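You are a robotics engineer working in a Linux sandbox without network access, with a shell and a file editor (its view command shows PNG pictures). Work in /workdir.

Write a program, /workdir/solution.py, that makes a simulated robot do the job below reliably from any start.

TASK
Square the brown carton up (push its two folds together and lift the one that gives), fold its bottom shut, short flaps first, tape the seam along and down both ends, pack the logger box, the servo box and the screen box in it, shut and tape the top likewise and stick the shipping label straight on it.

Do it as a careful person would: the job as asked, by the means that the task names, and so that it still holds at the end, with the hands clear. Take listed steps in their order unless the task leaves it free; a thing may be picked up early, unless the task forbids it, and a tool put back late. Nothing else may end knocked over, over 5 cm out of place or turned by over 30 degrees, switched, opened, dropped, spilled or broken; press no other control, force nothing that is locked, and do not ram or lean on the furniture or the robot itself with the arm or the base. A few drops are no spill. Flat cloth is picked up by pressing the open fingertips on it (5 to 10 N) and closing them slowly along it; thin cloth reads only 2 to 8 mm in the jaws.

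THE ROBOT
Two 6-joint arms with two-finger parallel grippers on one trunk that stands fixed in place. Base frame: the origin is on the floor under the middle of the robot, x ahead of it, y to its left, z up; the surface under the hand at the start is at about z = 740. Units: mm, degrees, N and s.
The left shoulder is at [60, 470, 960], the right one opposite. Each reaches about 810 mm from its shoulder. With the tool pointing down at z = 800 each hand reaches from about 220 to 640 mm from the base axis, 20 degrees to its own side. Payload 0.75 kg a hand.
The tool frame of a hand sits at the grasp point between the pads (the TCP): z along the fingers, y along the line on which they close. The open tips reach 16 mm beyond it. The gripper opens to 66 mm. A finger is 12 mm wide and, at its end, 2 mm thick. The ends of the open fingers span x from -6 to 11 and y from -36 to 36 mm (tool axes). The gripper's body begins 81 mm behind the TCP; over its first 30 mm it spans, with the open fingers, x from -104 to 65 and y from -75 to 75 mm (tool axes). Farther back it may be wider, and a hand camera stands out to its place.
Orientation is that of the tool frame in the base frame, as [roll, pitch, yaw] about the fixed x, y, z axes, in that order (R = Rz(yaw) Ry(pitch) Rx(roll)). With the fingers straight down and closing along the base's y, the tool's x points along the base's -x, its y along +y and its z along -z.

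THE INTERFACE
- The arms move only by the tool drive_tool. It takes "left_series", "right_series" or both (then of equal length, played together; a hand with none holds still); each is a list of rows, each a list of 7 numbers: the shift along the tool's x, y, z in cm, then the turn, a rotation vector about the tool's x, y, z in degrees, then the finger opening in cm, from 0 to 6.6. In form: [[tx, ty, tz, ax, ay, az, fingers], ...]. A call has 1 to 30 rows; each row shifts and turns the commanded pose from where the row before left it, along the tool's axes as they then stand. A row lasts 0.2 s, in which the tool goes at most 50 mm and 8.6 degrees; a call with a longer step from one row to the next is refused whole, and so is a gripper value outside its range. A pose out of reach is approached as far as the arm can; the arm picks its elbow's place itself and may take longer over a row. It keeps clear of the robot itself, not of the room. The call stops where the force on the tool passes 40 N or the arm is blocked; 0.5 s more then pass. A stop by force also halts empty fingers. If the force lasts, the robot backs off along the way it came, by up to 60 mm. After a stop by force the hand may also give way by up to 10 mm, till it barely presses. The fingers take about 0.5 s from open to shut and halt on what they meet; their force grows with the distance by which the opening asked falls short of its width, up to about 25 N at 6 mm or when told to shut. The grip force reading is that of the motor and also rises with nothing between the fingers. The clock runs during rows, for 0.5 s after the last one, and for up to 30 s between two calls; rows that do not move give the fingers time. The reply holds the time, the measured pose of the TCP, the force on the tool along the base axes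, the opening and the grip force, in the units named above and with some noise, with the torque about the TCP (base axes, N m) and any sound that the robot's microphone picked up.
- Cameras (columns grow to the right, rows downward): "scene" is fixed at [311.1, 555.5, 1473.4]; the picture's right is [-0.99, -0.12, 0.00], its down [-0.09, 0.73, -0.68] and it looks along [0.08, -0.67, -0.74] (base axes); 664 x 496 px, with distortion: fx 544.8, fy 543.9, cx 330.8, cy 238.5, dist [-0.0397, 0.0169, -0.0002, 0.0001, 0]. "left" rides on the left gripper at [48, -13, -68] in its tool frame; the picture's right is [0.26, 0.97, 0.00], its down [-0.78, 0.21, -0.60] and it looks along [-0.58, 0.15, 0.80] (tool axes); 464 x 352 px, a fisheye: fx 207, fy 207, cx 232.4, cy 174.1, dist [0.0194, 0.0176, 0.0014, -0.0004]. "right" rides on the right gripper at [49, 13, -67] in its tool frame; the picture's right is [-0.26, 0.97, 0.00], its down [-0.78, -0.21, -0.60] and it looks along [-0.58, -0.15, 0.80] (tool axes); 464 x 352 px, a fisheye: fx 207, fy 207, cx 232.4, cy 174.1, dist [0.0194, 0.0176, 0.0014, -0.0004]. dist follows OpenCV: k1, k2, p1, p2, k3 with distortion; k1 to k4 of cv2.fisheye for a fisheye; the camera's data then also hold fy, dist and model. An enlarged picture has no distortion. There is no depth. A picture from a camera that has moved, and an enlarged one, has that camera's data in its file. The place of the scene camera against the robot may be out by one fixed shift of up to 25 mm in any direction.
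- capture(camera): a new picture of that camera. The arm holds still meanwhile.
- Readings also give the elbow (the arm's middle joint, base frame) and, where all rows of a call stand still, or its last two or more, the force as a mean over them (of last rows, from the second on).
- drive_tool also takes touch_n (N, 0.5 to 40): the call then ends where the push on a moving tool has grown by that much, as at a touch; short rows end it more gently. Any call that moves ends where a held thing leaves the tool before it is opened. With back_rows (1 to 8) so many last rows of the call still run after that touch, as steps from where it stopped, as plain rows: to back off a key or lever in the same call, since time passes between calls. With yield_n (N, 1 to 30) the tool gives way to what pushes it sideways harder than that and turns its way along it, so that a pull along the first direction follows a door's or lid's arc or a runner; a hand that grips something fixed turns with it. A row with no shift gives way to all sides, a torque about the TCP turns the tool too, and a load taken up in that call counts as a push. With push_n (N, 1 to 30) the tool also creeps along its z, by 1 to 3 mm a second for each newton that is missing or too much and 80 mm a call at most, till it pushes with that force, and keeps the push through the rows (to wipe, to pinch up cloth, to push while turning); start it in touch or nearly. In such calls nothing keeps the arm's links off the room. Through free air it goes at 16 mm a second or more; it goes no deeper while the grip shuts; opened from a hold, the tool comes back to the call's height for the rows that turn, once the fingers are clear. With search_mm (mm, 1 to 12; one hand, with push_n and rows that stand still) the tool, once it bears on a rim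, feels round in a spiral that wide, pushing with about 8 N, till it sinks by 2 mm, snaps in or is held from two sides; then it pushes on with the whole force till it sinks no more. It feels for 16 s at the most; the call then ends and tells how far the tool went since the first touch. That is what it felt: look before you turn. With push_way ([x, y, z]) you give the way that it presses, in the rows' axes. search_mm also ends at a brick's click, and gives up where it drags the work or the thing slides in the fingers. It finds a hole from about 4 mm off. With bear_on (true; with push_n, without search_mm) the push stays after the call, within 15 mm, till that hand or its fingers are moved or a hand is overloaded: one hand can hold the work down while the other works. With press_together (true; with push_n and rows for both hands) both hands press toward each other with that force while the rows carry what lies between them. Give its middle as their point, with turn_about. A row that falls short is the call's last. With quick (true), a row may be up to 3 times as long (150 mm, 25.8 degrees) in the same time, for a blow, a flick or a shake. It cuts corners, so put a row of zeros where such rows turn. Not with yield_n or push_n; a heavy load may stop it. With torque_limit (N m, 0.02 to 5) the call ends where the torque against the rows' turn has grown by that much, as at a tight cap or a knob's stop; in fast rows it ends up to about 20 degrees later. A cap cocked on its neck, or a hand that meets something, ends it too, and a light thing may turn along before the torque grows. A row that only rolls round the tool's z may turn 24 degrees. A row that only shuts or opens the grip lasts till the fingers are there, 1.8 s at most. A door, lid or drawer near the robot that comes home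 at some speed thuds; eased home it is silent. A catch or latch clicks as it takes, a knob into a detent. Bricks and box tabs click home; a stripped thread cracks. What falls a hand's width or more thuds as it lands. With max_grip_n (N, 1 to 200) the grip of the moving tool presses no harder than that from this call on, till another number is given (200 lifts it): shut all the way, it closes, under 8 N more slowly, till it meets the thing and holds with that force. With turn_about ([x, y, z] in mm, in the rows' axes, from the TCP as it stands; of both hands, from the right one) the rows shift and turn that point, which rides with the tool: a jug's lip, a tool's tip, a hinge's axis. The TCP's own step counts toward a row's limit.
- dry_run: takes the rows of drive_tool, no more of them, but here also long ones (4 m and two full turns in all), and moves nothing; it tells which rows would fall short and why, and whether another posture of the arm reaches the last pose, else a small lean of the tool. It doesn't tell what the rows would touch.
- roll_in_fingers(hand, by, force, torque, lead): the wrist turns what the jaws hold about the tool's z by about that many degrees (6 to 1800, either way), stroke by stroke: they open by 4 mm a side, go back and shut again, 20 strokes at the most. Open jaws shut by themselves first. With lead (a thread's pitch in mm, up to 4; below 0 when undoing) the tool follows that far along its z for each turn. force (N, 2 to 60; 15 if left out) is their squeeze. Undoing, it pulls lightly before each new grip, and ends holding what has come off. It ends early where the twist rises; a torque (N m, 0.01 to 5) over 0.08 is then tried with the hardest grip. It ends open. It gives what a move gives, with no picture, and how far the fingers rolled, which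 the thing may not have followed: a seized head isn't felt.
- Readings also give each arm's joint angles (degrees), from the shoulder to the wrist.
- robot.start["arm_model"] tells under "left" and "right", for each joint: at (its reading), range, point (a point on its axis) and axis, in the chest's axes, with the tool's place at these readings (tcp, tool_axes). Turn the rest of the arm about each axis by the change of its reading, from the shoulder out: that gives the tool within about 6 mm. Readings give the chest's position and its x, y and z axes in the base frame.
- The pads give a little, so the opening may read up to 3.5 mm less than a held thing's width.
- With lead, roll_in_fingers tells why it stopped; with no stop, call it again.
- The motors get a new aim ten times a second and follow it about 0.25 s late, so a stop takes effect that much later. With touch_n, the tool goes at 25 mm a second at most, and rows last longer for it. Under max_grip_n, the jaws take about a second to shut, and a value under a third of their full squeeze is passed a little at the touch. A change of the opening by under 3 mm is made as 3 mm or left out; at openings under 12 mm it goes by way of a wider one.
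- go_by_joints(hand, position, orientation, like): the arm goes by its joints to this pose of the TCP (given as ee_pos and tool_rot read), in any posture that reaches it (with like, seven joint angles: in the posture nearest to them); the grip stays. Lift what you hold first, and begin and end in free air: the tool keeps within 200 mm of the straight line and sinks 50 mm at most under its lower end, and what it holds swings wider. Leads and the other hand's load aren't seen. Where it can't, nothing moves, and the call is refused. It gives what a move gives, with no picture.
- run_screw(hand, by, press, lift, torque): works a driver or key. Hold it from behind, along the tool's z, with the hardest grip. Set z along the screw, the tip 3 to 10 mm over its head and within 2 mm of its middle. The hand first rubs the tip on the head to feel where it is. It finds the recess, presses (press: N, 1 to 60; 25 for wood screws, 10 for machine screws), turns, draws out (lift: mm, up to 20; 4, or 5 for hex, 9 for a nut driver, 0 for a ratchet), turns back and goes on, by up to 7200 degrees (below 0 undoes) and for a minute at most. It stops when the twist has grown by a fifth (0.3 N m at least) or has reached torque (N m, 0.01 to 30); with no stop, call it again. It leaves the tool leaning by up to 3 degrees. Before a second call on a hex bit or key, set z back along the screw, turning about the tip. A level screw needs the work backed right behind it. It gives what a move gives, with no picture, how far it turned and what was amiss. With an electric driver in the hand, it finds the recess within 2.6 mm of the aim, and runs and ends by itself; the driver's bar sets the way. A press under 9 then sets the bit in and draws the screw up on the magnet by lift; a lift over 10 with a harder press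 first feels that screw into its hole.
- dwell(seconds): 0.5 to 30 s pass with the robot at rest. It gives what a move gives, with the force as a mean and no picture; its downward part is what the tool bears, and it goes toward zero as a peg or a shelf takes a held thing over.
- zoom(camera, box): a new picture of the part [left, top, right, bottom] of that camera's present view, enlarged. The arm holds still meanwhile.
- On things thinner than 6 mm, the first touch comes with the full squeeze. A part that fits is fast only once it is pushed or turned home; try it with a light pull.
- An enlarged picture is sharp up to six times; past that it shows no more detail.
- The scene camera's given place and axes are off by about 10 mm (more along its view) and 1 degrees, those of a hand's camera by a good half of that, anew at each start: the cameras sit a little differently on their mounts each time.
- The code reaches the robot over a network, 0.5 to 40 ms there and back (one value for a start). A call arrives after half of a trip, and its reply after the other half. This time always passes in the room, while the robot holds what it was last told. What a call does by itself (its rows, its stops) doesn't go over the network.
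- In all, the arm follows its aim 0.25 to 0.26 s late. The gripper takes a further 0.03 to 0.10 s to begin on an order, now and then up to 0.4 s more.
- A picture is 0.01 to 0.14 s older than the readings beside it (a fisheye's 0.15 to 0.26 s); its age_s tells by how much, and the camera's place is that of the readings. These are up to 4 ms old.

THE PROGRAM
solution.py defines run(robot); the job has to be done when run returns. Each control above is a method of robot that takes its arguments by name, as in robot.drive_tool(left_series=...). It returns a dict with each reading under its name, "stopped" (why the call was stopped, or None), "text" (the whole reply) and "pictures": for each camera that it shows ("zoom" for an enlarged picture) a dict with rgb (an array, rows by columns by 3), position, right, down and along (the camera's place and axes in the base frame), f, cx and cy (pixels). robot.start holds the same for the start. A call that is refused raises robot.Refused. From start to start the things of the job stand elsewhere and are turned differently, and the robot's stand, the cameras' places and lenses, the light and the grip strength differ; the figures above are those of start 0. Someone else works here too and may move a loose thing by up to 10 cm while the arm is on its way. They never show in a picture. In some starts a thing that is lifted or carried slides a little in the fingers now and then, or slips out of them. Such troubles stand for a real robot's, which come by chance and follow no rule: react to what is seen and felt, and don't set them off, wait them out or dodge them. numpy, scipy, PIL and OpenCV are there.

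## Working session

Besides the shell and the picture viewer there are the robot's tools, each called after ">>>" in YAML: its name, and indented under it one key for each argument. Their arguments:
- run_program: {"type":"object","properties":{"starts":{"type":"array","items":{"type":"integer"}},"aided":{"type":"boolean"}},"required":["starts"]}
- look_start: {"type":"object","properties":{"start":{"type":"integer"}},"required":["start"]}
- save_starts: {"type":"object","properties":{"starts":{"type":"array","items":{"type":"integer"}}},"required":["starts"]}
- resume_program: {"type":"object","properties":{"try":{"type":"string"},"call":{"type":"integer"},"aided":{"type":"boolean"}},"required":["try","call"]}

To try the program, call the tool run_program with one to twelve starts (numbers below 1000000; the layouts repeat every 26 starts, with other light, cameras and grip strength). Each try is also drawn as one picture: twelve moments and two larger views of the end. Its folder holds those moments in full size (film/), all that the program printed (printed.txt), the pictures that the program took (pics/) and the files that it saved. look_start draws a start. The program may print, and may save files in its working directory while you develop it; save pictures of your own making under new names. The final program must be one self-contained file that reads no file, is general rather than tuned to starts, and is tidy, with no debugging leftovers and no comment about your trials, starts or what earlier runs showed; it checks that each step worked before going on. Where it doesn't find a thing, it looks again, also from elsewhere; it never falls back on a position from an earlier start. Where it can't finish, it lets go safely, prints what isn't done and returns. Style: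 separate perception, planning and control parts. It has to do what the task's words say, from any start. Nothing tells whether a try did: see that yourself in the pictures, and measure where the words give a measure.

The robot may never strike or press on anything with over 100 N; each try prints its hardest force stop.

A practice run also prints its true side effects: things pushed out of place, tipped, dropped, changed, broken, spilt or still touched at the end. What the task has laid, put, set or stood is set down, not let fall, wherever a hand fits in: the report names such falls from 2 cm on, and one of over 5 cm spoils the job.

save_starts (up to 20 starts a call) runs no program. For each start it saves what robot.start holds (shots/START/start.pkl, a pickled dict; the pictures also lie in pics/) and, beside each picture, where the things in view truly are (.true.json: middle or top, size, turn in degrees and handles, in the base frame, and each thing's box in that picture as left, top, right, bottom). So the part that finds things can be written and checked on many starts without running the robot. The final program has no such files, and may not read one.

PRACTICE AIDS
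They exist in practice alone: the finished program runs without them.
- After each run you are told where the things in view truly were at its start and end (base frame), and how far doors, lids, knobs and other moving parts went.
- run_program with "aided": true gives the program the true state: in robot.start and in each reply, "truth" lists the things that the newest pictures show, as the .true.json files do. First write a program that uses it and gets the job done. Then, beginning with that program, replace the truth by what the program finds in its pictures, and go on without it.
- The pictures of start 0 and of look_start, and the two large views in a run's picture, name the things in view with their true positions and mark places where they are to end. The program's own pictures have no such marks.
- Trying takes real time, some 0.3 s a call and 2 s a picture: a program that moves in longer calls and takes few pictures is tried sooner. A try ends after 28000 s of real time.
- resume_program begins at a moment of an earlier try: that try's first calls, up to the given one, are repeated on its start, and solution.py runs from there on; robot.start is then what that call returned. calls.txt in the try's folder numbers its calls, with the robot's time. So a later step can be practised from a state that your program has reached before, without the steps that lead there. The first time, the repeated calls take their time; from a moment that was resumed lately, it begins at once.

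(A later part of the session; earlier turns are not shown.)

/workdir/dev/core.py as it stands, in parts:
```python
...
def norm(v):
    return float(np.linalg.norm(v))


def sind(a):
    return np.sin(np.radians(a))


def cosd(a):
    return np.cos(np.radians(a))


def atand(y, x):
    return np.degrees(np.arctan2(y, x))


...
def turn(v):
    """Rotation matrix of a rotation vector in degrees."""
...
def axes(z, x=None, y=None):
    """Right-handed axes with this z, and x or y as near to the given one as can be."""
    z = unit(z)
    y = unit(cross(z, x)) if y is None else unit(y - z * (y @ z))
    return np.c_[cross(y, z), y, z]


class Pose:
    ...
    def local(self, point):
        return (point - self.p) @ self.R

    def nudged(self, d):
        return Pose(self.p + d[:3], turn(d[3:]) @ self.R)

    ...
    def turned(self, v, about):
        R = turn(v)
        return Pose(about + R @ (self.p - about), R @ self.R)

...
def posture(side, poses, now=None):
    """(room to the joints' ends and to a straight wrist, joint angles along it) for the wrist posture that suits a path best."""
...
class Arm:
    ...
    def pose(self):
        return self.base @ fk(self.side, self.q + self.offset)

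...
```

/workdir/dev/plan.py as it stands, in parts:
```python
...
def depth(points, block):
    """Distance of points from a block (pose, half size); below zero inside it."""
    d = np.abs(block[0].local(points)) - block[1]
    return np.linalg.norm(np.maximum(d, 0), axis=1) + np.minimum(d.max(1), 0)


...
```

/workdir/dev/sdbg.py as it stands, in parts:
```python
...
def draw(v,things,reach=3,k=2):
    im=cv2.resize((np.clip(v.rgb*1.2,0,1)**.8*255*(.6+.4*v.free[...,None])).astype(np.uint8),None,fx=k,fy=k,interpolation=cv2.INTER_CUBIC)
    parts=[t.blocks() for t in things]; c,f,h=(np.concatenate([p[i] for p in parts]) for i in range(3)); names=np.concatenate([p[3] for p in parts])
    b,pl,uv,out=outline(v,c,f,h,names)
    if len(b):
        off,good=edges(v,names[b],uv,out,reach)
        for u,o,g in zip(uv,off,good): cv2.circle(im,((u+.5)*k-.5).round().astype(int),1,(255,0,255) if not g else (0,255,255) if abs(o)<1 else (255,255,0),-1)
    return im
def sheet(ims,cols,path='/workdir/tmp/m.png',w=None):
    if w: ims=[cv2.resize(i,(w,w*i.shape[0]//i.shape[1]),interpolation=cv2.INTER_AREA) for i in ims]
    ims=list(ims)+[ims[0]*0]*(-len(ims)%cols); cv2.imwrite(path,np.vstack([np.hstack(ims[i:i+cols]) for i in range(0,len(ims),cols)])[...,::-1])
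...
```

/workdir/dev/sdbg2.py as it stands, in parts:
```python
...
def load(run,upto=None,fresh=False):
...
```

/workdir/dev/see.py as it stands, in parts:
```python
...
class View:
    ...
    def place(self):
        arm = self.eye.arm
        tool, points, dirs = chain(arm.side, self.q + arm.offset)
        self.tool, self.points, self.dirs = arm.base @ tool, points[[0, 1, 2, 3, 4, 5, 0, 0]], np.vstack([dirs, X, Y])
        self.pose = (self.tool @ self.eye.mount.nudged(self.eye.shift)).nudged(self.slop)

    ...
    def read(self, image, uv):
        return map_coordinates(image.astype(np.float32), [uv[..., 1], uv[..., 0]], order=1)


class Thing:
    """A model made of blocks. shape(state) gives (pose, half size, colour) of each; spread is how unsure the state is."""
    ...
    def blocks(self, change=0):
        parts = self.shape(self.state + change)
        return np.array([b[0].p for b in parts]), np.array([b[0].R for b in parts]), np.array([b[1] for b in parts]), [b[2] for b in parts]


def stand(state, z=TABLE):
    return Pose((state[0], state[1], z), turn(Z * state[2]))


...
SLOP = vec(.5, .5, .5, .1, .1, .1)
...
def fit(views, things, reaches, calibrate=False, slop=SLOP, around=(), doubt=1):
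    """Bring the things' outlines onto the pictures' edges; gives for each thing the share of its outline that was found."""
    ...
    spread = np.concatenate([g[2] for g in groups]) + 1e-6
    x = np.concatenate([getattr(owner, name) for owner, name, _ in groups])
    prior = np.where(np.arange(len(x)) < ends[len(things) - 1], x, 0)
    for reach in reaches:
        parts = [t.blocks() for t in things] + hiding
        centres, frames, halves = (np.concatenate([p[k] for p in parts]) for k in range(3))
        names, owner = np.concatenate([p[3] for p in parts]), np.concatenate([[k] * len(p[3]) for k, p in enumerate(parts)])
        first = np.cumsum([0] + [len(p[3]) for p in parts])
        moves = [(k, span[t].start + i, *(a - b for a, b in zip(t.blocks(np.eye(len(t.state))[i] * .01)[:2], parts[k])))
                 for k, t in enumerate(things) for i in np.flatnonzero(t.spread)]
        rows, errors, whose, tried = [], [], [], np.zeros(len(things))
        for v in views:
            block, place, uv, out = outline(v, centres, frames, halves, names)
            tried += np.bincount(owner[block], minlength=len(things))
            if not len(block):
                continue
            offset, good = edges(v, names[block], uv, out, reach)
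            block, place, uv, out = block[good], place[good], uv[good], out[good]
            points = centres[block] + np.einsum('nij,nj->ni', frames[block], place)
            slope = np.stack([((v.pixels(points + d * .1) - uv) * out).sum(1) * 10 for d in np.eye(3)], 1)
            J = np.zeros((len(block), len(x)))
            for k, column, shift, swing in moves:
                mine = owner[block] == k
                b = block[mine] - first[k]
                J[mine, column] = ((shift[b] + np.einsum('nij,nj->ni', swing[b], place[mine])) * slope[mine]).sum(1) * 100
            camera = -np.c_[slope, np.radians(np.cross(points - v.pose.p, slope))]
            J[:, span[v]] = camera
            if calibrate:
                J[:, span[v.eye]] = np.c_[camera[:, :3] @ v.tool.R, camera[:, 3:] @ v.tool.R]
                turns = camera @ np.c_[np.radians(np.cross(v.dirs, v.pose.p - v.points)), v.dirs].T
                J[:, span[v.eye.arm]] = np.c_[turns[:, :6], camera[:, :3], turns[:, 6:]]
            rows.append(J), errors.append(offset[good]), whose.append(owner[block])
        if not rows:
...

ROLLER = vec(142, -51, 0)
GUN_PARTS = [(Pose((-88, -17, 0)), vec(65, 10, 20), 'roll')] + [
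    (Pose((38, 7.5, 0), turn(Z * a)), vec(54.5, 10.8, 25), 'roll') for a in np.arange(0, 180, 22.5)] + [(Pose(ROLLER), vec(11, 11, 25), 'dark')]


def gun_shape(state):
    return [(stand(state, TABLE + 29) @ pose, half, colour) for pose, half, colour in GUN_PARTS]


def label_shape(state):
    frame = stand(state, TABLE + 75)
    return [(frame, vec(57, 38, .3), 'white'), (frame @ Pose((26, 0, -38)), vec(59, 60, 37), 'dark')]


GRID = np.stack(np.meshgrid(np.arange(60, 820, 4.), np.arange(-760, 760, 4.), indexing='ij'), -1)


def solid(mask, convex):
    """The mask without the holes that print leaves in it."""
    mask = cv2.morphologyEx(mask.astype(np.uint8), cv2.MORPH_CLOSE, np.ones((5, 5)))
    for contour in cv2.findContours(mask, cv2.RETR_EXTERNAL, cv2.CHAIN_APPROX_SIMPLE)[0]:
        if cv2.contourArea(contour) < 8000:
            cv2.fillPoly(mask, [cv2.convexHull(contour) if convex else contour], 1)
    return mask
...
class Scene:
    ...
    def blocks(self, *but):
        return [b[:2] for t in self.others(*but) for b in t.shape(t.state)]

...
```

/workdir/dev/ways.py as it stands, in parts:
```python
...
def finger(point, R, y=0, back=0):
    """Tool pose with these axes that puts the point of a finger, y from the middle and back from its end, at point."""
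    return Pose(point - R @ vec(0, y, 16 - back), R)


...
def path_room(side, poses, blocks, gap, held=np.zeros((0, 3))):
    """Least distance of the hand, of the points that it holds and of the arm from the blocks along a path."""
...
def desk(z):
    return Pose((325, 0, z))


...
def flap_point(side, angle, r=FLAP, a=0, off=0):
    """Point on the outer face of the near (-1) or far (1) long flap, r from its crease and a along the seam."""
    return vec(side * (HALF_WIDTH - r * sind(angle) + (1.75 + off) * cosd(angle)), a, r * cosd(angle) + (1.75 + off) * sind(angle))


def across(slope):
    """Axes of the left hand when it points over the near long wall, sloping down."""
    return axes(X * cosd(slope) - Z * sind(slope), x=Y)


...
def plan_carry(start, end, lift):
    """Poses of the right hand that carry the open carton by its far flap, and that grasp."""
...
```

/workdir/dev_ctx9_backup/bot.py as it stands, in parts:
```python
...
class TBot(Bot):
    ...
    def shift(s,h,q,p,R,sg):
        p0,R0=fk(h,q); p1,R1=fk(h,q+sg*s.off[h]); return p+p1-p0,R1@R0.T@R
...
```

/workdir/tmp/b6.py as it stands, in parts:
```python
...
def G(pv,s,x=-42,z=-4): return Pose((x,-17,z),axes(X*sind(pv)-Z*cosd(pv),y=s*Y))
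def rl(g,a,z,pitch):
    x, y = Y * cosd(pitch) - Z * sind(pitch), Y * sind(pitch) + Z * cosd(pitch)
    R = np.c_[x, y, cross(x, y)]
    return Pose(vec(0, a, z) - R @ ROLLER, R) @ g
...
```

View /workdir/tmp/m.png

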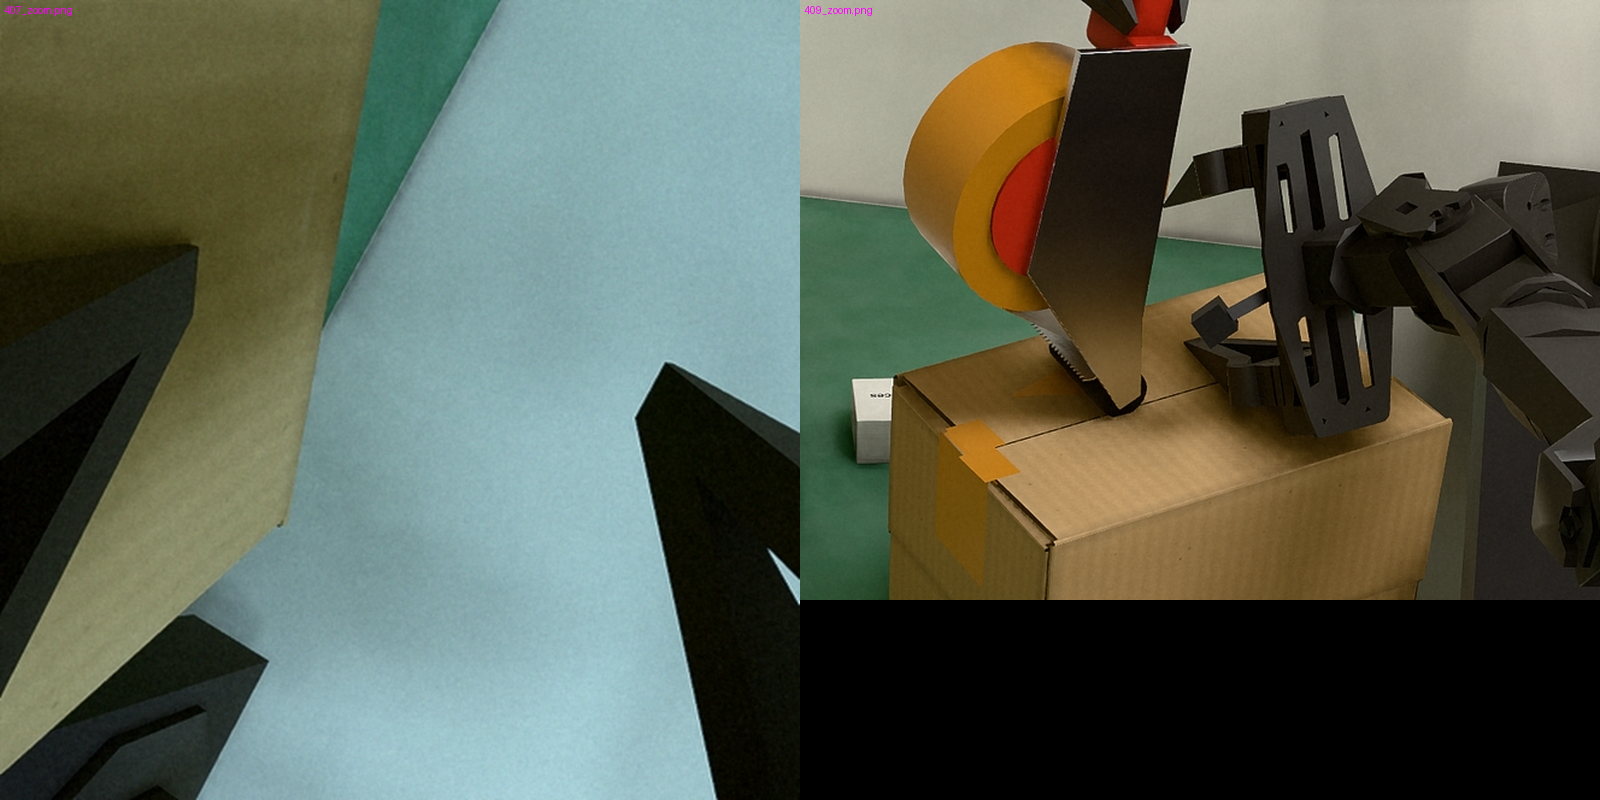

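```bash
cd /workdir
cat > tmp/b7.py <<'E'
import sys; sys.path.insert(0,'/workdir/dev'); sys.path.insert(0,'/workdir/tmp')
from b6 import *
RAIL=vec(0,-75,-71)
def ev2(x,y,yaw,z):
    top=stand((x,y,yaw),z); g=G(54,-1)
    st=[(140,-54,86),(110,-54,88),(110,0,88),(110,13,78),(-110,13,78),(-135,15,32),(-112,-54,28),(-115,-54,60),(-150,-50,48)]
    P=[top@rl(g,*s) for s in st]; r,q=posture('right',P)
    gun=np.array([(x,y,z) for x,y in((-1,-6.3),(-45.5,4.5),(-80,8),(-110,11),(-176,17),(-295,24)) for z in(-30,25)])+ROLLER
    plate=min(depth((top@rl(Pose(),-128,-54,32)).at(gun),ROOM[1]).min(),path_room('right',P[5:],ROOM,22))
    upright=axes(-Z,x=-Y)
    pin=lambda angle,off=0: finger(flap_point(-1,angle,55,-40,off),across(40),-2)
    hook=lambda angle,off=0: finger(flap_point(1,angle,59,70,off),upright,18*upright[0,1])
    hold=lambda x,a,lift=0: Pose(vec(x,a,2+lift)-across(23)@RAIL,across(23))
    L=[top@p for p in(pin(45,20)+Z*100,pin(45),pin(90),hold(-56,-40),hold(-160,-40,30),hold(-160,60,30),hold(-56,60))]
    l,ql=posture('left',L)
    h=posture('right',[top@p for p in(hook(0,10)+Z*100,hook(0),hook(45),hook(90))])[0]
    c=posture('right',plan_carry(desk(z),top,10)[0])[0]
    lay = lambda a, z, pitch: top @ finger(vec(31, a, z + 1.75), axes(Y * cosd(pitch) - Z * sind(pitch), x=-X))
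    path = [lay(-32, 90, 10), lay(-32, 50, 10), lay(-34, 38, 12), lay(-38, 22, 20), lay(-41, 10, 25),lay(-75,12,25),lay(-110,70,25)]
    press = lambda a, z=0, across_seam=0: top @ finger(vec(31 + across_seam, a, z + 2.5), turn(-25 * Z) @ across(40), -2)
    return np.array([r,plate,l,path_room('left',L,ROOM,66),h,c,posture('right',path)[0],path_room('right',path,ROOM,10),posture('left',[press(50,80),press(45,0,26),press(-45,0,26)])[0]])
if __name__=='__main__':
  print('gun plate left leftroom hook carry lay layroom press')
  for z,x in ((906,345),(833,375)):
    for yaw in (-80,-90,-100):
        for y in (-60,-20,20): print(z,x,y,yaw,ev2(x,y,yaw,z))
E
python tmp/b7.py; cat > tmp/g1.py <<'E'
import sys; sys.path.insert(0,'/workdir/dev'); sys.path.insert(0,'/workdir/tmp')
from b6 import *
guns=[(458,-501,3),(548,-480,13),(432,-519,-2),(449,-546,10),(497,-474,-11),(451,-471,-3),(385,-601,3),(498,-458,16),(449,-446,10),(442,-580,2),(493,-520,9),(460,-550,35),(468,-452,-15),(547,-490,7),(418,-528,20),(427,-425,12)]
for s in guns:
    out=[]
    for tilt,lean in product((44,34),(0,10,-10)):
        g=Pose().turned(X*lean,vec(-42,-17,-4))@G(tilt,-1); p=stand(s,TABLE+29)@g
        r,q=posture('right',[p+Z*80,p]); out.append(r)
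        if len(out)==1: q0=q[-1] if q else None
    print(s,np.array(out),q0)
E
python tmp/g1.py
```

```text
gun plate left leftroom hook carry lay layroom press
906 345 -60 -80 [-360.   50.   24.  123.   10.   52.   33.   56.   38.]
906 345 -20 -80 [-360.   50.   26.  123. -360.   52.   33.   56.   40.]
906 345 20 -80 [-360.   50.   28.  123. -360.   52.   33.   56.   40.]
906 345 -60 -90 [ 35.  51.  35. 138.  17.  49.  25.  56.   8.]
906 345 -20 -90 [-361.   51.   38.  138. -360.   49.   24.   56.   28.]
906 345 20 -90 [-360.   51.   41.  138. -360.   50.   22.   56.   29.]
906 345 -60 -100 [  48.   51.   40.  142.   20.   53.   24.   56. -360.]
906 345 -20 -100 [ 39.  51.  42. 142.  13.  54.  20.  56.   5.]
906 345 20 -100 [-361.   51.   41.  142. -360.   52.   15.   56.   18.]
833 375 -60 -80 [-361.   14.   25.   69.   25.   47.   40.    3.   18.]
833 375 -20 -80 [-360.   14.   29.   69. -360.   47.   36.    3.   43.]
833 375 20 -80 [-360.   14.   32.   69. -360.   47.   34.    3.   43.]
833 375 -60 -90 [  29.   14.   38.   69.   29.   47.   36.   -2. -360.]
833 375 -20 -90 [11. 14. 40. 69. 16. 47. 32. -2. 21.]
833 375 20 -90 [-360.   14.   43.   69. -360.   47.   27.   -2.   32.]
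833 375 -60 -100 [  41.   14.   35.   69.   33.   47.   33.   -3. -360.]
833 375 -20 -100 [  44.   14.   44.   69.   27.   47.   28.   -3. -360.]
833 375 20 -100 [  23.   14.   41.   69. -360.   47.   22.   -3.   20.]
(458, -501, 3) [15. 31.  6. 14. 27.  6.] [-15.  25. 146. 159.  36.   4.]
(548, -480, 13) [ 24.  34.  12.  18.  30. -19.] [-12.  31. 126. 136.  25.  23.]
(432, -519, -2) [10. 26.  8. 12. 26.  9.] [-17.  25. 151. 163.  40.   2.]
(449, -546, 10) [34. 37. 24. 26. 37. 14.] [-30.  26. 142. 130.  36.  13.]
(497, -474, -11) [13.  9. 30.  7. -9. 25.] [   3.   27.  140. -161.   31.   -6.]
(451, -471, -3) [  -6.   12.   13. -243.   17.   18.] [  -2.   25.  150. -179.   38.   -0.]
(385, -601, 3) [27. 31. 23. 31. 35. 20.] [-47.  25. 149. 124.  40.   8.]
(498, -458, 16) [  27.   37.   11.   19.   31. -209.] [-11.  28. 136. 141.  31.  14.]
(449, -446, 10) [12. 29.  8. 12. 27.  8.] [ -6.  25. 148. 161.  38.   3.]
(442, -580, 2) [33. 36. 17. 24. 35. 11.] [-33.  26. 143. 136.  36.  11.]
(493, -520, 9) [ 28.  38.  13.  20.  32. -15.] [-20.  28. 137. 139.  31.  15.]
(460, -550, 35) [51. 57. 46. 43. 55. 35.] [-37.  32. 125.  82.  42.  35.]
(468, -452, -15) [26.  6. 33. 19.  0. 31.] [  12.   26.  145. -147.   36.   -7.]
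(547, -490, 7) [20. 30. -1. 14. 26. -6.] [-11.  31. 128. 149.  24.  16.]
(418, -528, 20) [32. 36. 28. 33. 40. 24.] [-35.  26. 144. 115.  39.  13.]
(427, -425, 12) [ 9. 24.  8. 11. 26. 10.] [ -3.  24. 153. 164.  41.   1.]
```

```bash
cd /workdir; cat dev/sdbg2.py; cat dev/sdbg.py | head -40; cat tmp/v.py
```

```text
from har import *
from sdbg import draw, sheet, classes
def load(run,upto=None,fresh=False):
    d=glob.glob(f'/workdir/runs/{run}')[0]; eyes=pickle.load(open(d+'/eyes.pkl','rb')) if os.path.exists(d+'/eyes.pkl') else pickle.load(open(sorted(glob.glob(d+'/state_*.pkl'))[0],'rb'))['eyes']; out=[]
    if fresh:
        for e in eyes.values(): e.shift=np.zeros(6); e.arm.errors=np.zeros(11); e.gain=np.ones(3)
    with open(d+'/views.pkl','rb') as f:
        while True:
            try: r=pickle.load(f)
            except EOFError: break
            if upto and r['n']>upto: break
            e=eyes[r['side']]; e.arm.q,e.arm.gap=r['q'],r['gap']; v=View(e,cv2.imdecode(r['raw'],1),r['other']); v.n,v.truth,v.things=r['n'],r['truth'],{n:Thing(*t) for n,t in r['things'].items()}; out.append(v)
    return eyes,out
from see import *
import pickle
np.set_printoptions(precision=2,suppress=True,linewidth=200)
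def draw(v,things,reach=3,k=2):
    im=cv2.resize((np.clip(v.rgb*1.2,0,1)**.8*255*(.6+.4*v.free[...,None])).astype(np.uint8),None,fx=k,fy=k,interpolation=cv2.INTER_CUBIC)
    parts=[t.blocks() for t in things]; c,f,h=(np.concatenate([p[i] for p in parts]) for i in range(3)); names=np.concatenate([p[3] for p in parts])
    b,pl,uv,out=outline(v,c,f,h,names)
    if len(b):
        off,good=edges(v,names[b],uv,out,reach)
        for u,o,g in zip(uv,off,good): cv2.circle(im,((u+.5)*k-.5).round().astype(int),1,(255,0,255) if not g else (0,255,255) if abs(o)<1 else (255,255,0),-1)
    return im
def sheet(ims,cols,path='/workdir/tmp/m.png',w=None):
    if w: ims=[cv2.resize(i,(w,w*i.shape[0]//i.shape[1]),interpolation=cv2.INTER_AREA) for i in ims]
    ims=list(ims)+[ims[0]*0]*(-len(ims)%cols); cv2.imwrite(path,np.vstack([np.hstack(ims[i:i+cols]) for i in range(0,len(ims),cols)])[...,::-1])
BOXES={'logger box':((120,55,40),'teal'),'servo box':((75,50,34),'blue'),'screen box':((80,50,30),'white')}
def true_things(T):
    a=vec(*T['brown carton back wall']['pivot'])-vec(*T['brown carton left wall']['centre'])
    out=[Thing(lying_carton,[*T['brown carton']['centre'][:2],atand(a[1],a[0]),2],[50,50,20,.3])]
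    for n,(size,k) in BOXES.items():
        t=T[n]; out.append(Thing(partial(box_shape,size,k),[*t['centre'][:2],t['yaw']+90*(t['size'][1]>t['size'][0])],[50,50,20]))
    return out
def load_set(st):
    D=pickle.load(open(f'/workdir/runs/007_start{st}/calib.pkl','rb')); views=[]; eyes={}
    for h in SIDES:
        d=[x for x in D['data'] if x['h']==h]; arm=Arm(h,d[0]['r']); e=eyes[h]=Eye(arm,d[0]['pic']); e.balance([x['pic']['rgb'] for x in d[:6]])
        for x in d: arm.read(x['r']); views.append(View(e,x['pic']['rgb']))
    return D['truth'],eyes,views
PAL=dict(mat=(0,90,0),dark=(40,40,40),card=(200,150,90),teal=(0,255,255),blue=(0,0,255),white=(255,255,255),roll=(255,120,0),red=(255,0,0))
def classes(v):
    im=np.full(v.rgb.shape,110,np.uint8)
    for k,c in PAL.items():
        if k in v.masks: im[v.masks[k]]=c
    return np.hstack([(np.clip(v.rgb*1.2,0,1)*255).astype(np.uint8),im])
import sys; sys.path.insert(0,'/workdir/dev')
from sdbg2 import *
eyes,V=load(sys.argv[1]); ns=[int(a) for a in sys.argv[2:]]
sel=[min(V,key=lambda v:abs(v.n-n)) for n in ns]; print([v.n for v in sel])
sheet([draw(v,list(v.things.values())) for v in sel],min(3,len(sel)),w=600)
```

```bash
cd /workdir; python - <<'E'
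p='dev/see.py'; s=open(p).read()
old=s[s.index("ROLLER = vec(142"):s.index("def label_shape")]
new='''ROLLER = vec(142, -51, 0)


def disc(z, radius, height, colour):
    return [(Pose((38, 7.5, z), turn(Z * a)), vec(radius * .985, radius * .195, height / 2), colour) for a in np.arange(0, 180, 22.5)]


def gun_parts(frame, handle, roll):
    parts = [(Pose((-88, -17, 0)), vec(65, 10, 17), handle), (Pose((-88, -17, 0)), vec(65, 7, 20), handle),
             *disc(0, 55.3, 50, roll), *disc(25.5, 37.5, 1, 'red'), (Pose(ROLLER), vec(11, 11, 25), 'dark')]
    return [(frame @ pose, half, colour) for pose, half, colour in parts]


def gun_shape(state):
    return gun_parts(stand(state, TABLE + 29), 'roll', 'roll')


def held_gun_shape(tool, expected, state):
    """The gun in the hand: state is its shift and turn from the expected pose, in the tool's axes."""
    return gun_parts(tool @ Pose().nudged(state) @ expected, 'red', 'dark')


'''
s=s.replace(old,new); open(p,'w').write(s)
E
cat > tmp/g2.py <<'E'
import sys; sys.path.insert(0,'/workdir/dev')
from sdbg2 import *
def G(pv,s,x=-42,z=-4): return Pose((x,-17,z),axes(X*sind(pv)-Z*cosd(pv),y=s*Y))
eyes,V=load('109_start39'); ims=[]
for v in V:
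    if v.n<350:
        t=v.things['tape gun']; t.shape=gun_shape; sh=fit([v],[t],(6,4,3,2)); print(v.n,t.state,sh,v.truth['red tape gun']['centre'],v.truth['red tape gun']['yaw'])
    else:
        e=G(49,-1).inv(); t=Thing(partial(held_gun_shape,v.tool,e),np.zeros(6),(6,2,6,6,10,8))
        t0=time.time(); sh=fit([v],[t],(40,30,20,12,8,5,3,2),slop=SLOP*.01); J=Pose().nudged(t.state)@e
        k=v.truth['red tape gun']; h=J.R@vec(-92,-17,0)
        print(v.n,t.state,sh,'c',J.p,'true',v.tool.local(vec(*k['centre'])),'h',J.at(-92,-17,0),v.tool.local(vec(*k['handles'][0])),'pv',atand(-h[2],abs(h[0])),'roller',J.at(ROLLER),round(time.time()-t0,1))
    ims.append(draw(v,[t]))
sheet(ims,3,w=600)
E
python tmp/g2.py
```

```text
346 [ 458.5  -550.9    35.97] [0.57] [460.0, -550.0, 769.0] 35.0
355 [-1.57  1.7  -1.2   1.4  -5.21 -1.31] [0.82] c [ 25.85 -16.71  30.08] true [ 27.49 -17.29  31.77] h [-27.54   3.35 -44.08] [-27.88  -0.26 -44.1 ] pv 54.24434002386476 roller [109.95  29.53 146.51] 0.1
360 [-1.76  0.89 -1.08  0.97 -5.08 -0.93] [0.91] c [ 25.85 -17.1   30.28] true [ 26.55 -17.73  31.95] h [-27.84   2.04 -43.9 ] [-29.05  -0.77 -43.51] pv 54.10655415978542 roller [109.91  30.58 146.15] 0.1
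372 [ -0.17   2.85   0.28   2.08   1.36 -17.94] [0.78] c [ 24.18 -23.86  27.9 ] true [ 25.29 -26.07  28.68] h [-29.21  13.6  -39.18] [-30.47   8.23 -39.95] pv 51.479431943547944 roller [130.41  -8.23 133.9 ] 0.1
376 [ 2.92  1.05 -1.02  0.76 -1.7  -0.93] [0.87] c [ 32.34 -16.83  28.72] true [ 32.69 -17.23  30.87] h [-25.65   2.06 -42.23] [-26.01  -0.38 -41.03] pv 50.74022365463337 roller [123.08  31.25 139.26] 0.1
```

View /workdir/tmp/m.png

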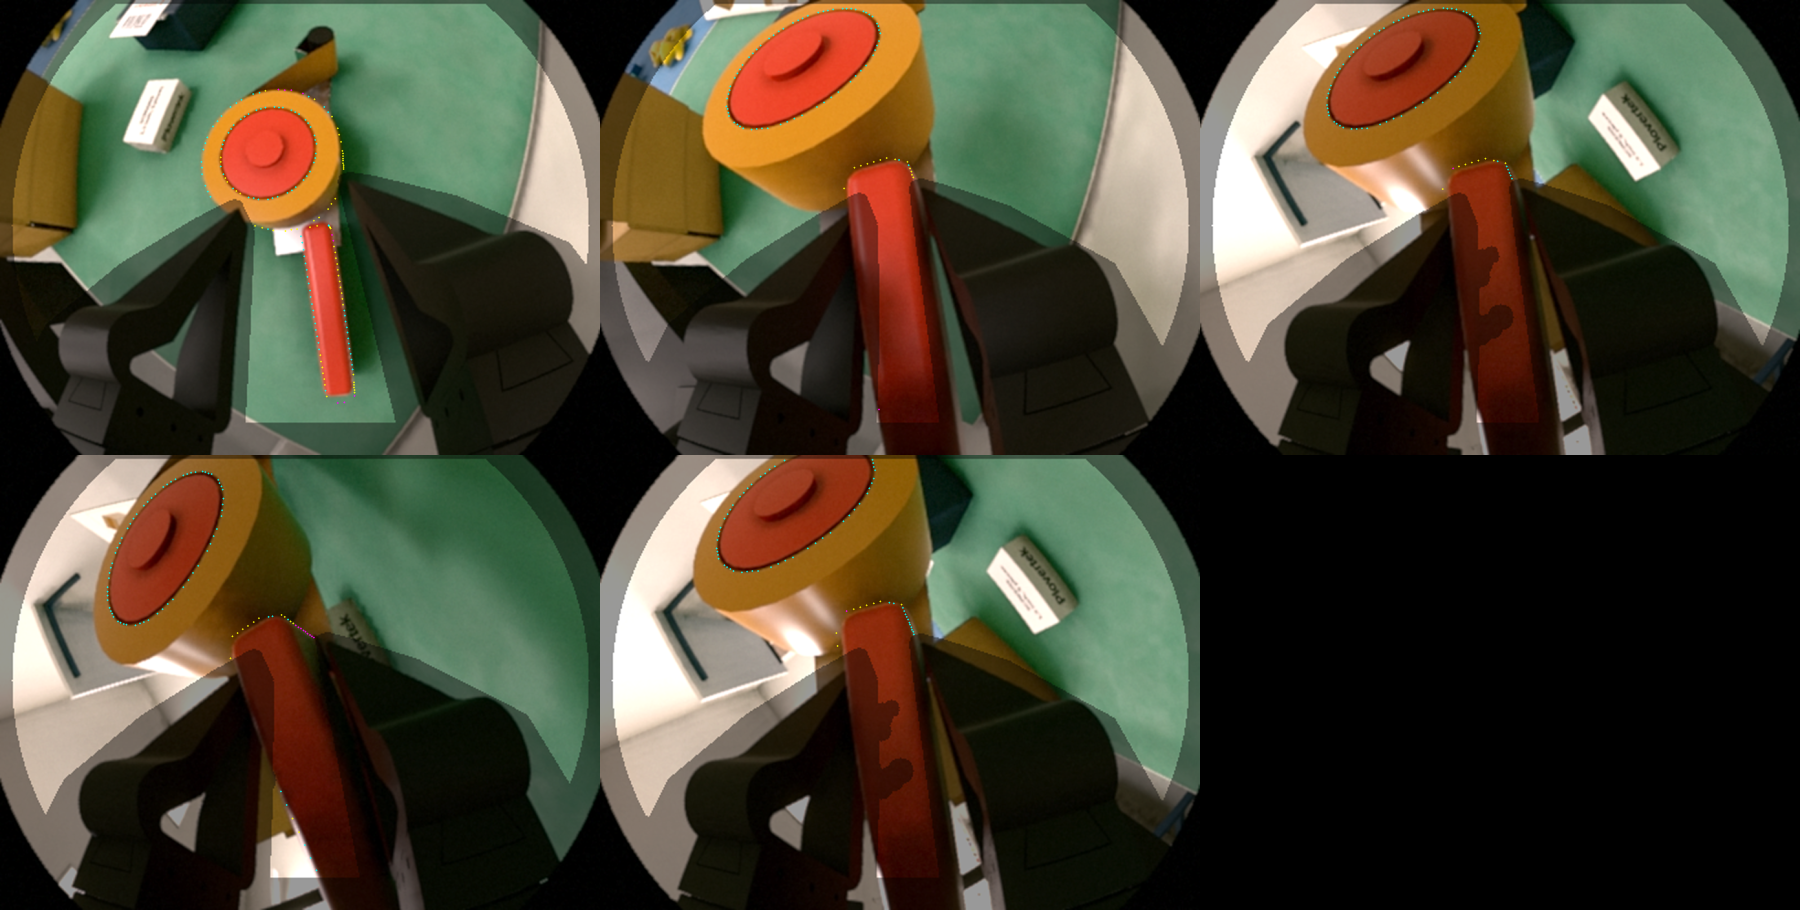

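```bash
cd /workdir; cat > tmp/g3.py <<'E'
import sys; sys.path.insert(0,'/workdir/dev')
from sdbg2 import *
def sh(st):
    x,y,a,hx,hy,hz,hr,rr,x0,x1,w,h,c=st
    d=lambda z,r,H,col:[(Pose((hx,hy,z),turn(Z*a)),vec(r*.985,r*.195,H/2),col) for a in np.arange(0,180,22.5)]
    P=[(Pose(((x0+x1)/2,-17,0)),vec((x1-x0)/2,w,h-c),'roll'),(Pose(((x0+x1)/2,-17,0)),vec((x1-x0)/2,w-c,h),'roll'),*d(0,rr,50,'roll'),*d(hz,hr,1,'red'),(Pose(ROLLER),vec(11,11,25),'dark')]
    return [(stand(st,TABLE+29)@p,h,c) for p,h,c in P]
for run in ('106_start26','106_start27','106_start30','106_start39','096_start8','096_start0'):
    eyes,V=load(run); k0=None; S=[]
    for v in V:
        k=v.truth.get('red tape gun')
        if k and k['centre'][2]==769 and (k0 is None or k['centre']==k0['centre']):
            k0=k
            if norm(v.pose.p-k['centre'])<480: S.append(v)
    t=Thing(sh,[*k0['centre'][:2],k0['yaw'],38,7.5,25.5,37.5,55.3,-153,-23,10,20,3],[5,5,2,0,0,2,2,2,3,3,1,1,1])
    import see; share=fit(S,[t],(6,4,3,2,2)); print(run,len(S),t.state-np.r_[k0['centre'][:2],k0['yaw'],np.zeros(10)],share)
    t=Thing(sh,[*k0['centre'][:2],k0['yaw'],38,7.5,25.5,37.5,55.3,-153,-23,10,20,3],[5,5,0,0,3,2,2,2,3,3,1,1,1])
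    share=fit(S,[t],(6,4,3,2,2)); print('   yaw fixed',t.state-np.r_[k0['centre'][:2],k0['yaw'],np.zeros(10)],share)
E
python - <<'E'
p='/workdir/dev/see.py'; s=open(p).read()
s=s.replace("""        moves = [(k, span[t].start + i, *(a - b for a, b in zip(t.blocks(np.eye(len(t.state))[i] * .01)[:2], parts[k])))""","""        moves = [(k, span[t].start + i, *(a - b for a, b in zip(t.blocks(np.eye(len(t.state))[i] * .01)[:2], parts[k])), t.blocks(np.eye(len(t.state))[i] * .01)[2]/parts[k][2]-1)""")
s=s.replace("for k, column, shift, swing in moves:","for k, column, shift, swing, grow in moves:").replace("((shift[b] + np.einsum('nij,nj->ni', swing[b], place[mine]))","((shift[b] + np.einsum('nij,nj->ni', frames[block[mine]], grow[b]*place[mine]) + np.einsum('nij,nj->ni', swing[b], place[mine]))")
import os; os.makedirs('/workdir/tmp/alt',exist_ok=True); open('/workdir/tmp/alt/see.py','w').write(s)
E
sed -i "1s|.*|import sys; sys.path[:0]=['/workdir/tmp/alt','/workdir/dev']|" tmp/g3.py; python tmp/g3.py
```

```text
106_start26 9 [  -2.37   -3.22    0.71   38.      7.5    24.3    38.35   54.24 -151.1   -22.71   10.55   17.69    4.3 ] [0.85]
   yaw fixed [  -2.42   -4.45    0.     38.      9.32   24.42   38.41   54.21 -150.81  -22.35   10.72   17.48    4.59] [0.88]
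106_start27 9 [   2.     -1.71    0.61   38.      7.5    24.01   38.19   53.85 -151.08  -24.07   10.63   16.69    3.14] [0.88]
   yaw fixed [   2.19   -2.87    0.     38.      9.22   24.1    38.23   53.86 -150.78  -23.55   10.77   16.68    3.38] [0.88]
106_start30 11 [ -11.15   -3.37    0.17   38.      7.5    24.38   38.38   54.2  -150.01  -23.65   10.63   17.92    4.3 ] [0.87]
   yaw fixed [ -11.24   -3.92    0.     38.      8.54   24.41   38.41   54.17 -149.99  -23.27   10.7    17.77    4.53] [0.88]
106_start39 12 [  -1.44    1.07    0.64   38.      7.5    23.91   38.08   54.08 -150.06  -21.13   10.94   17.36    4.05] [0.84]
   yaw fixed [  -0.89    0.09    0.     38.      9.11   24.03   38.08   54.07 -149.68  -20.76   11.02   17.1     3.87] [0.84]
096_start8 16 [   0.19   -0.24    0.64   38.      7.5    23.98   38.31   53.74 -149.7   -23.91   10.42   18.01    4.15] [0.9]
   yaw fixed [   0.11   -1.47    0.     38.      9.29   24.06   38.31   53.7  -149.53  -23.44   10.56   17.65    4.11] [0.91]
096_start0 9 [  -2.11   -3.39    0.68   38.      7.5    24.09   38.42   54.08 -151.21  -23.96   10.52   18.23    4.39] [0.88]
   yaw fixed [  -2.15   -4.58    0.     38.      9.25   24.13   38.41   54.06 -150.96  -23.47   10.77   17.86    4.77] [0.9]
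```

```bash
cd /workdir; for s in 26 30 47; do grep -m8 -h "left \[\|  see " runs/106_start$s/log.txt | head -7 | cut -c1-250 | sed 's/ th.*//'; done; python - <<'E'
p='/workdir/dev/see.py'; s=open(p).read()
s=s.replace("Pose((38, 7.5, z), turn(Z * a))","Pose((38, 9.1, z), turn(Z * a))")
s=s.replace("""[(Pose((-88, -17, 0)), vec(65, 10, 17), handle), (Pose((-88, -17, 0)), vec(65, 7, 20), handle),
             *disc(0, 55.3, 50, roll), *disc(25.5, 37.5, 1, 'red'),""","""[(Pose((-86.8, -17, 0)), vec(63.7, 10.7, 13.3), handle), (Pose((-86.8, -17, 0)), vec(63.7, 6.4, 17.6), handle),
             *disc(-.8, 54.1, 48.4, roll), *disc(24.1, 38.3, 1, 'red'),""")
open(p,'w').write(s)
E
python tmp/g2.py
```

```text
[66 75s] left [-0.4 -0.1 0.1 1.3 -0.6 -5.3 -0.1 1.0 -1.5 -0.1 -0.1] [-1.9 2.0 -0.6 -0.5 0.1 0.1] right [-0.6 0.5 -0.4 0.1 1.1 3.1 0.1 -1.1 -0.1 0.1 -0.2] [-0.9 -5.9 5.5 -0.0 0.1 0.2]
[66 75s]   see carton [325.2 -46.4 -94.7 2.5] share 0.92 c[318.3 -119.0 746.4] fw[324 -44 744] u-94.5/-0.00 vz-0.00
[66 75s]   see label [537.8 -325.3 2.9] share 0.91 err [-1.2 -3.3 -0.1] z815 t0
[66 75s]   see tape gun [456.5 -505.2 3.9] share 0.60 err [-1.5 -4.2 0.9] z769 t0
[66 75s]   see logger box [544.5 141.7 62.6] share 0.83 err [2.5 -1.3 -0.4] z760 t0
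[66 75s]   see servo box [605.7 -199.9 50.1] share 0.82 err [0.7 -3.9 -0.9] z757 t0
[66 75s]   see screen box [521.8 -33.7 74.3] share 0.69 err [1.8 -2.7 -0.7] z755 t0
[66 75s] left [0.3 0.5 0.2 0.9 0.4 -0.1 0.1 -0.2 0.1 -0.1 -0.5] [1.5 -2.1 -2.1 -0.4 -0.2 0.0] right [0.3 -0.0 -0.4 -2.0 3.5 -1.3 -0.0 0.2 -0.9 -0.4 0.2] [4.0 4.2 -1.8 -0.4 0.1 -0.1]
[66 75s]   see carton [364.3 -73.5 -66.8 2.5] share 0.91 c[401.3 -138.4 746.4] fw[371 -70 744] u-66.2/0.00 vz0.00
[66 75s]   see label [617.3 -247.3 -18.2] share 0.87 err [-8.7 -5.3 -0.2] z815 t0
[66 75s]   see tape gun [486.6 -478.5 348.9] share 0.61 err [-10.4 -4.5 -0.1] z769 t0
[66 75s]   see logger box [359.3 203.4 144.2] share 0.86 err [-5.7 -3.6 -0.8] z760 t0
[66 75s]   see servo box [568.5 113.6 88.4] share 0.86 err [-5.5 -5.4 -0.6] z757 t0
[66 75s]   see screen box [630.2 -96.8 45.6] share 0.69 err [-7.8 -6.8 -0.4] z755 t0
[66 74s] left [-0.5 -0.1 -0.0 2.5 -0.7 0.1 -0.9 3.2 -2.6 -0.1 -0.2] [10.5 -1.9 -8.2 -0.4 0.5 -0.0] right [-1.5 0.3 -0.3 3.3 1.6 0.6 0.9 -3.4 -0.1 0.2 -0.2] [5.8 3.0 -11.1 -0.8 0.2 0.0]
[66 74s]   see carton [294.9 28.3 -103.7 2.3] share 0.77 c[276.8 -43.7 746.4] fw[294 29 744] u-103.4/0.00 vz-0.00
[66 74s]   see label [486.7 -266.7 -6.6] share 0.94 err [-1.3 -2.7 -0.6] z815 t0
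[66 74s]   see tape gun [465.6 -454.2 345.0] share 0.59 err [-2.4 -3.2 0.0] z769 t0
[66 74s]   see logger box [526.4 25.2 139.3] share 0.91 err [0.4 -1.8 -0.7] z760 t0
[66 74s]   see servo box [461.2 -127.5 24.9] share 0.89 err [-0.8 -2.5 -0.1] z757 t0
[66 74s]   see screen box [451.1 213.7 136.8] share 0.71 err [1.1 -0.3 -0.2] z755 t0
346 [ 459.32 -551.11   35.55] [0.85] [460.0, -550.0, 769.0] 35.0
355 [-0.44  1.03  0.2   0.64 -5.18 -0.73] [0.87] c [ 27.18 -16.67  31.71] true [ 27.49 -17.29  31.77] h [-26.45   1.85 -42.68] [-27.88  -0.26 -44.1 ] pv 54.208516047266286 roller [110.9   31.96 147.43] 0.1
360 [-0.7  -0.31  0.08 -0.09 -5.11 -0.08] [0.85] c [ 27.14 -17.3   31.78] true [ 26.55 -17.73  31.95] h [-26.77  -0.33 -42.77] [-29.05  -0.77 -43.51] pv 54.12850185342435 roller [110.47  33.75 146.74] 0.1
372 [  1.29   1.94   1.15   1.58   1.16 -17.5 ] [0.8] c [ 25.78 -24.33  29.05] true [ 25.29 -26.07  28.68] h [-27.75  12.11 -38.47] [-30.47   8.23 -39.95] pv 51.59396807948892 roller [131.66  -6.94 135.14] 0.1
376 [ 4.01 -0.29  0.02 -0.31 -1.71  0.04] [0.81] c [ 33.71 -17.11  30.08] true [ 32.69 -17.23  30.87] h [-24.55  -0.53 -41.21] [-26.01  -0.38 -41.03] pv 50.74460902297838 roller [123.6   34.54 139.71] 0.1
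```

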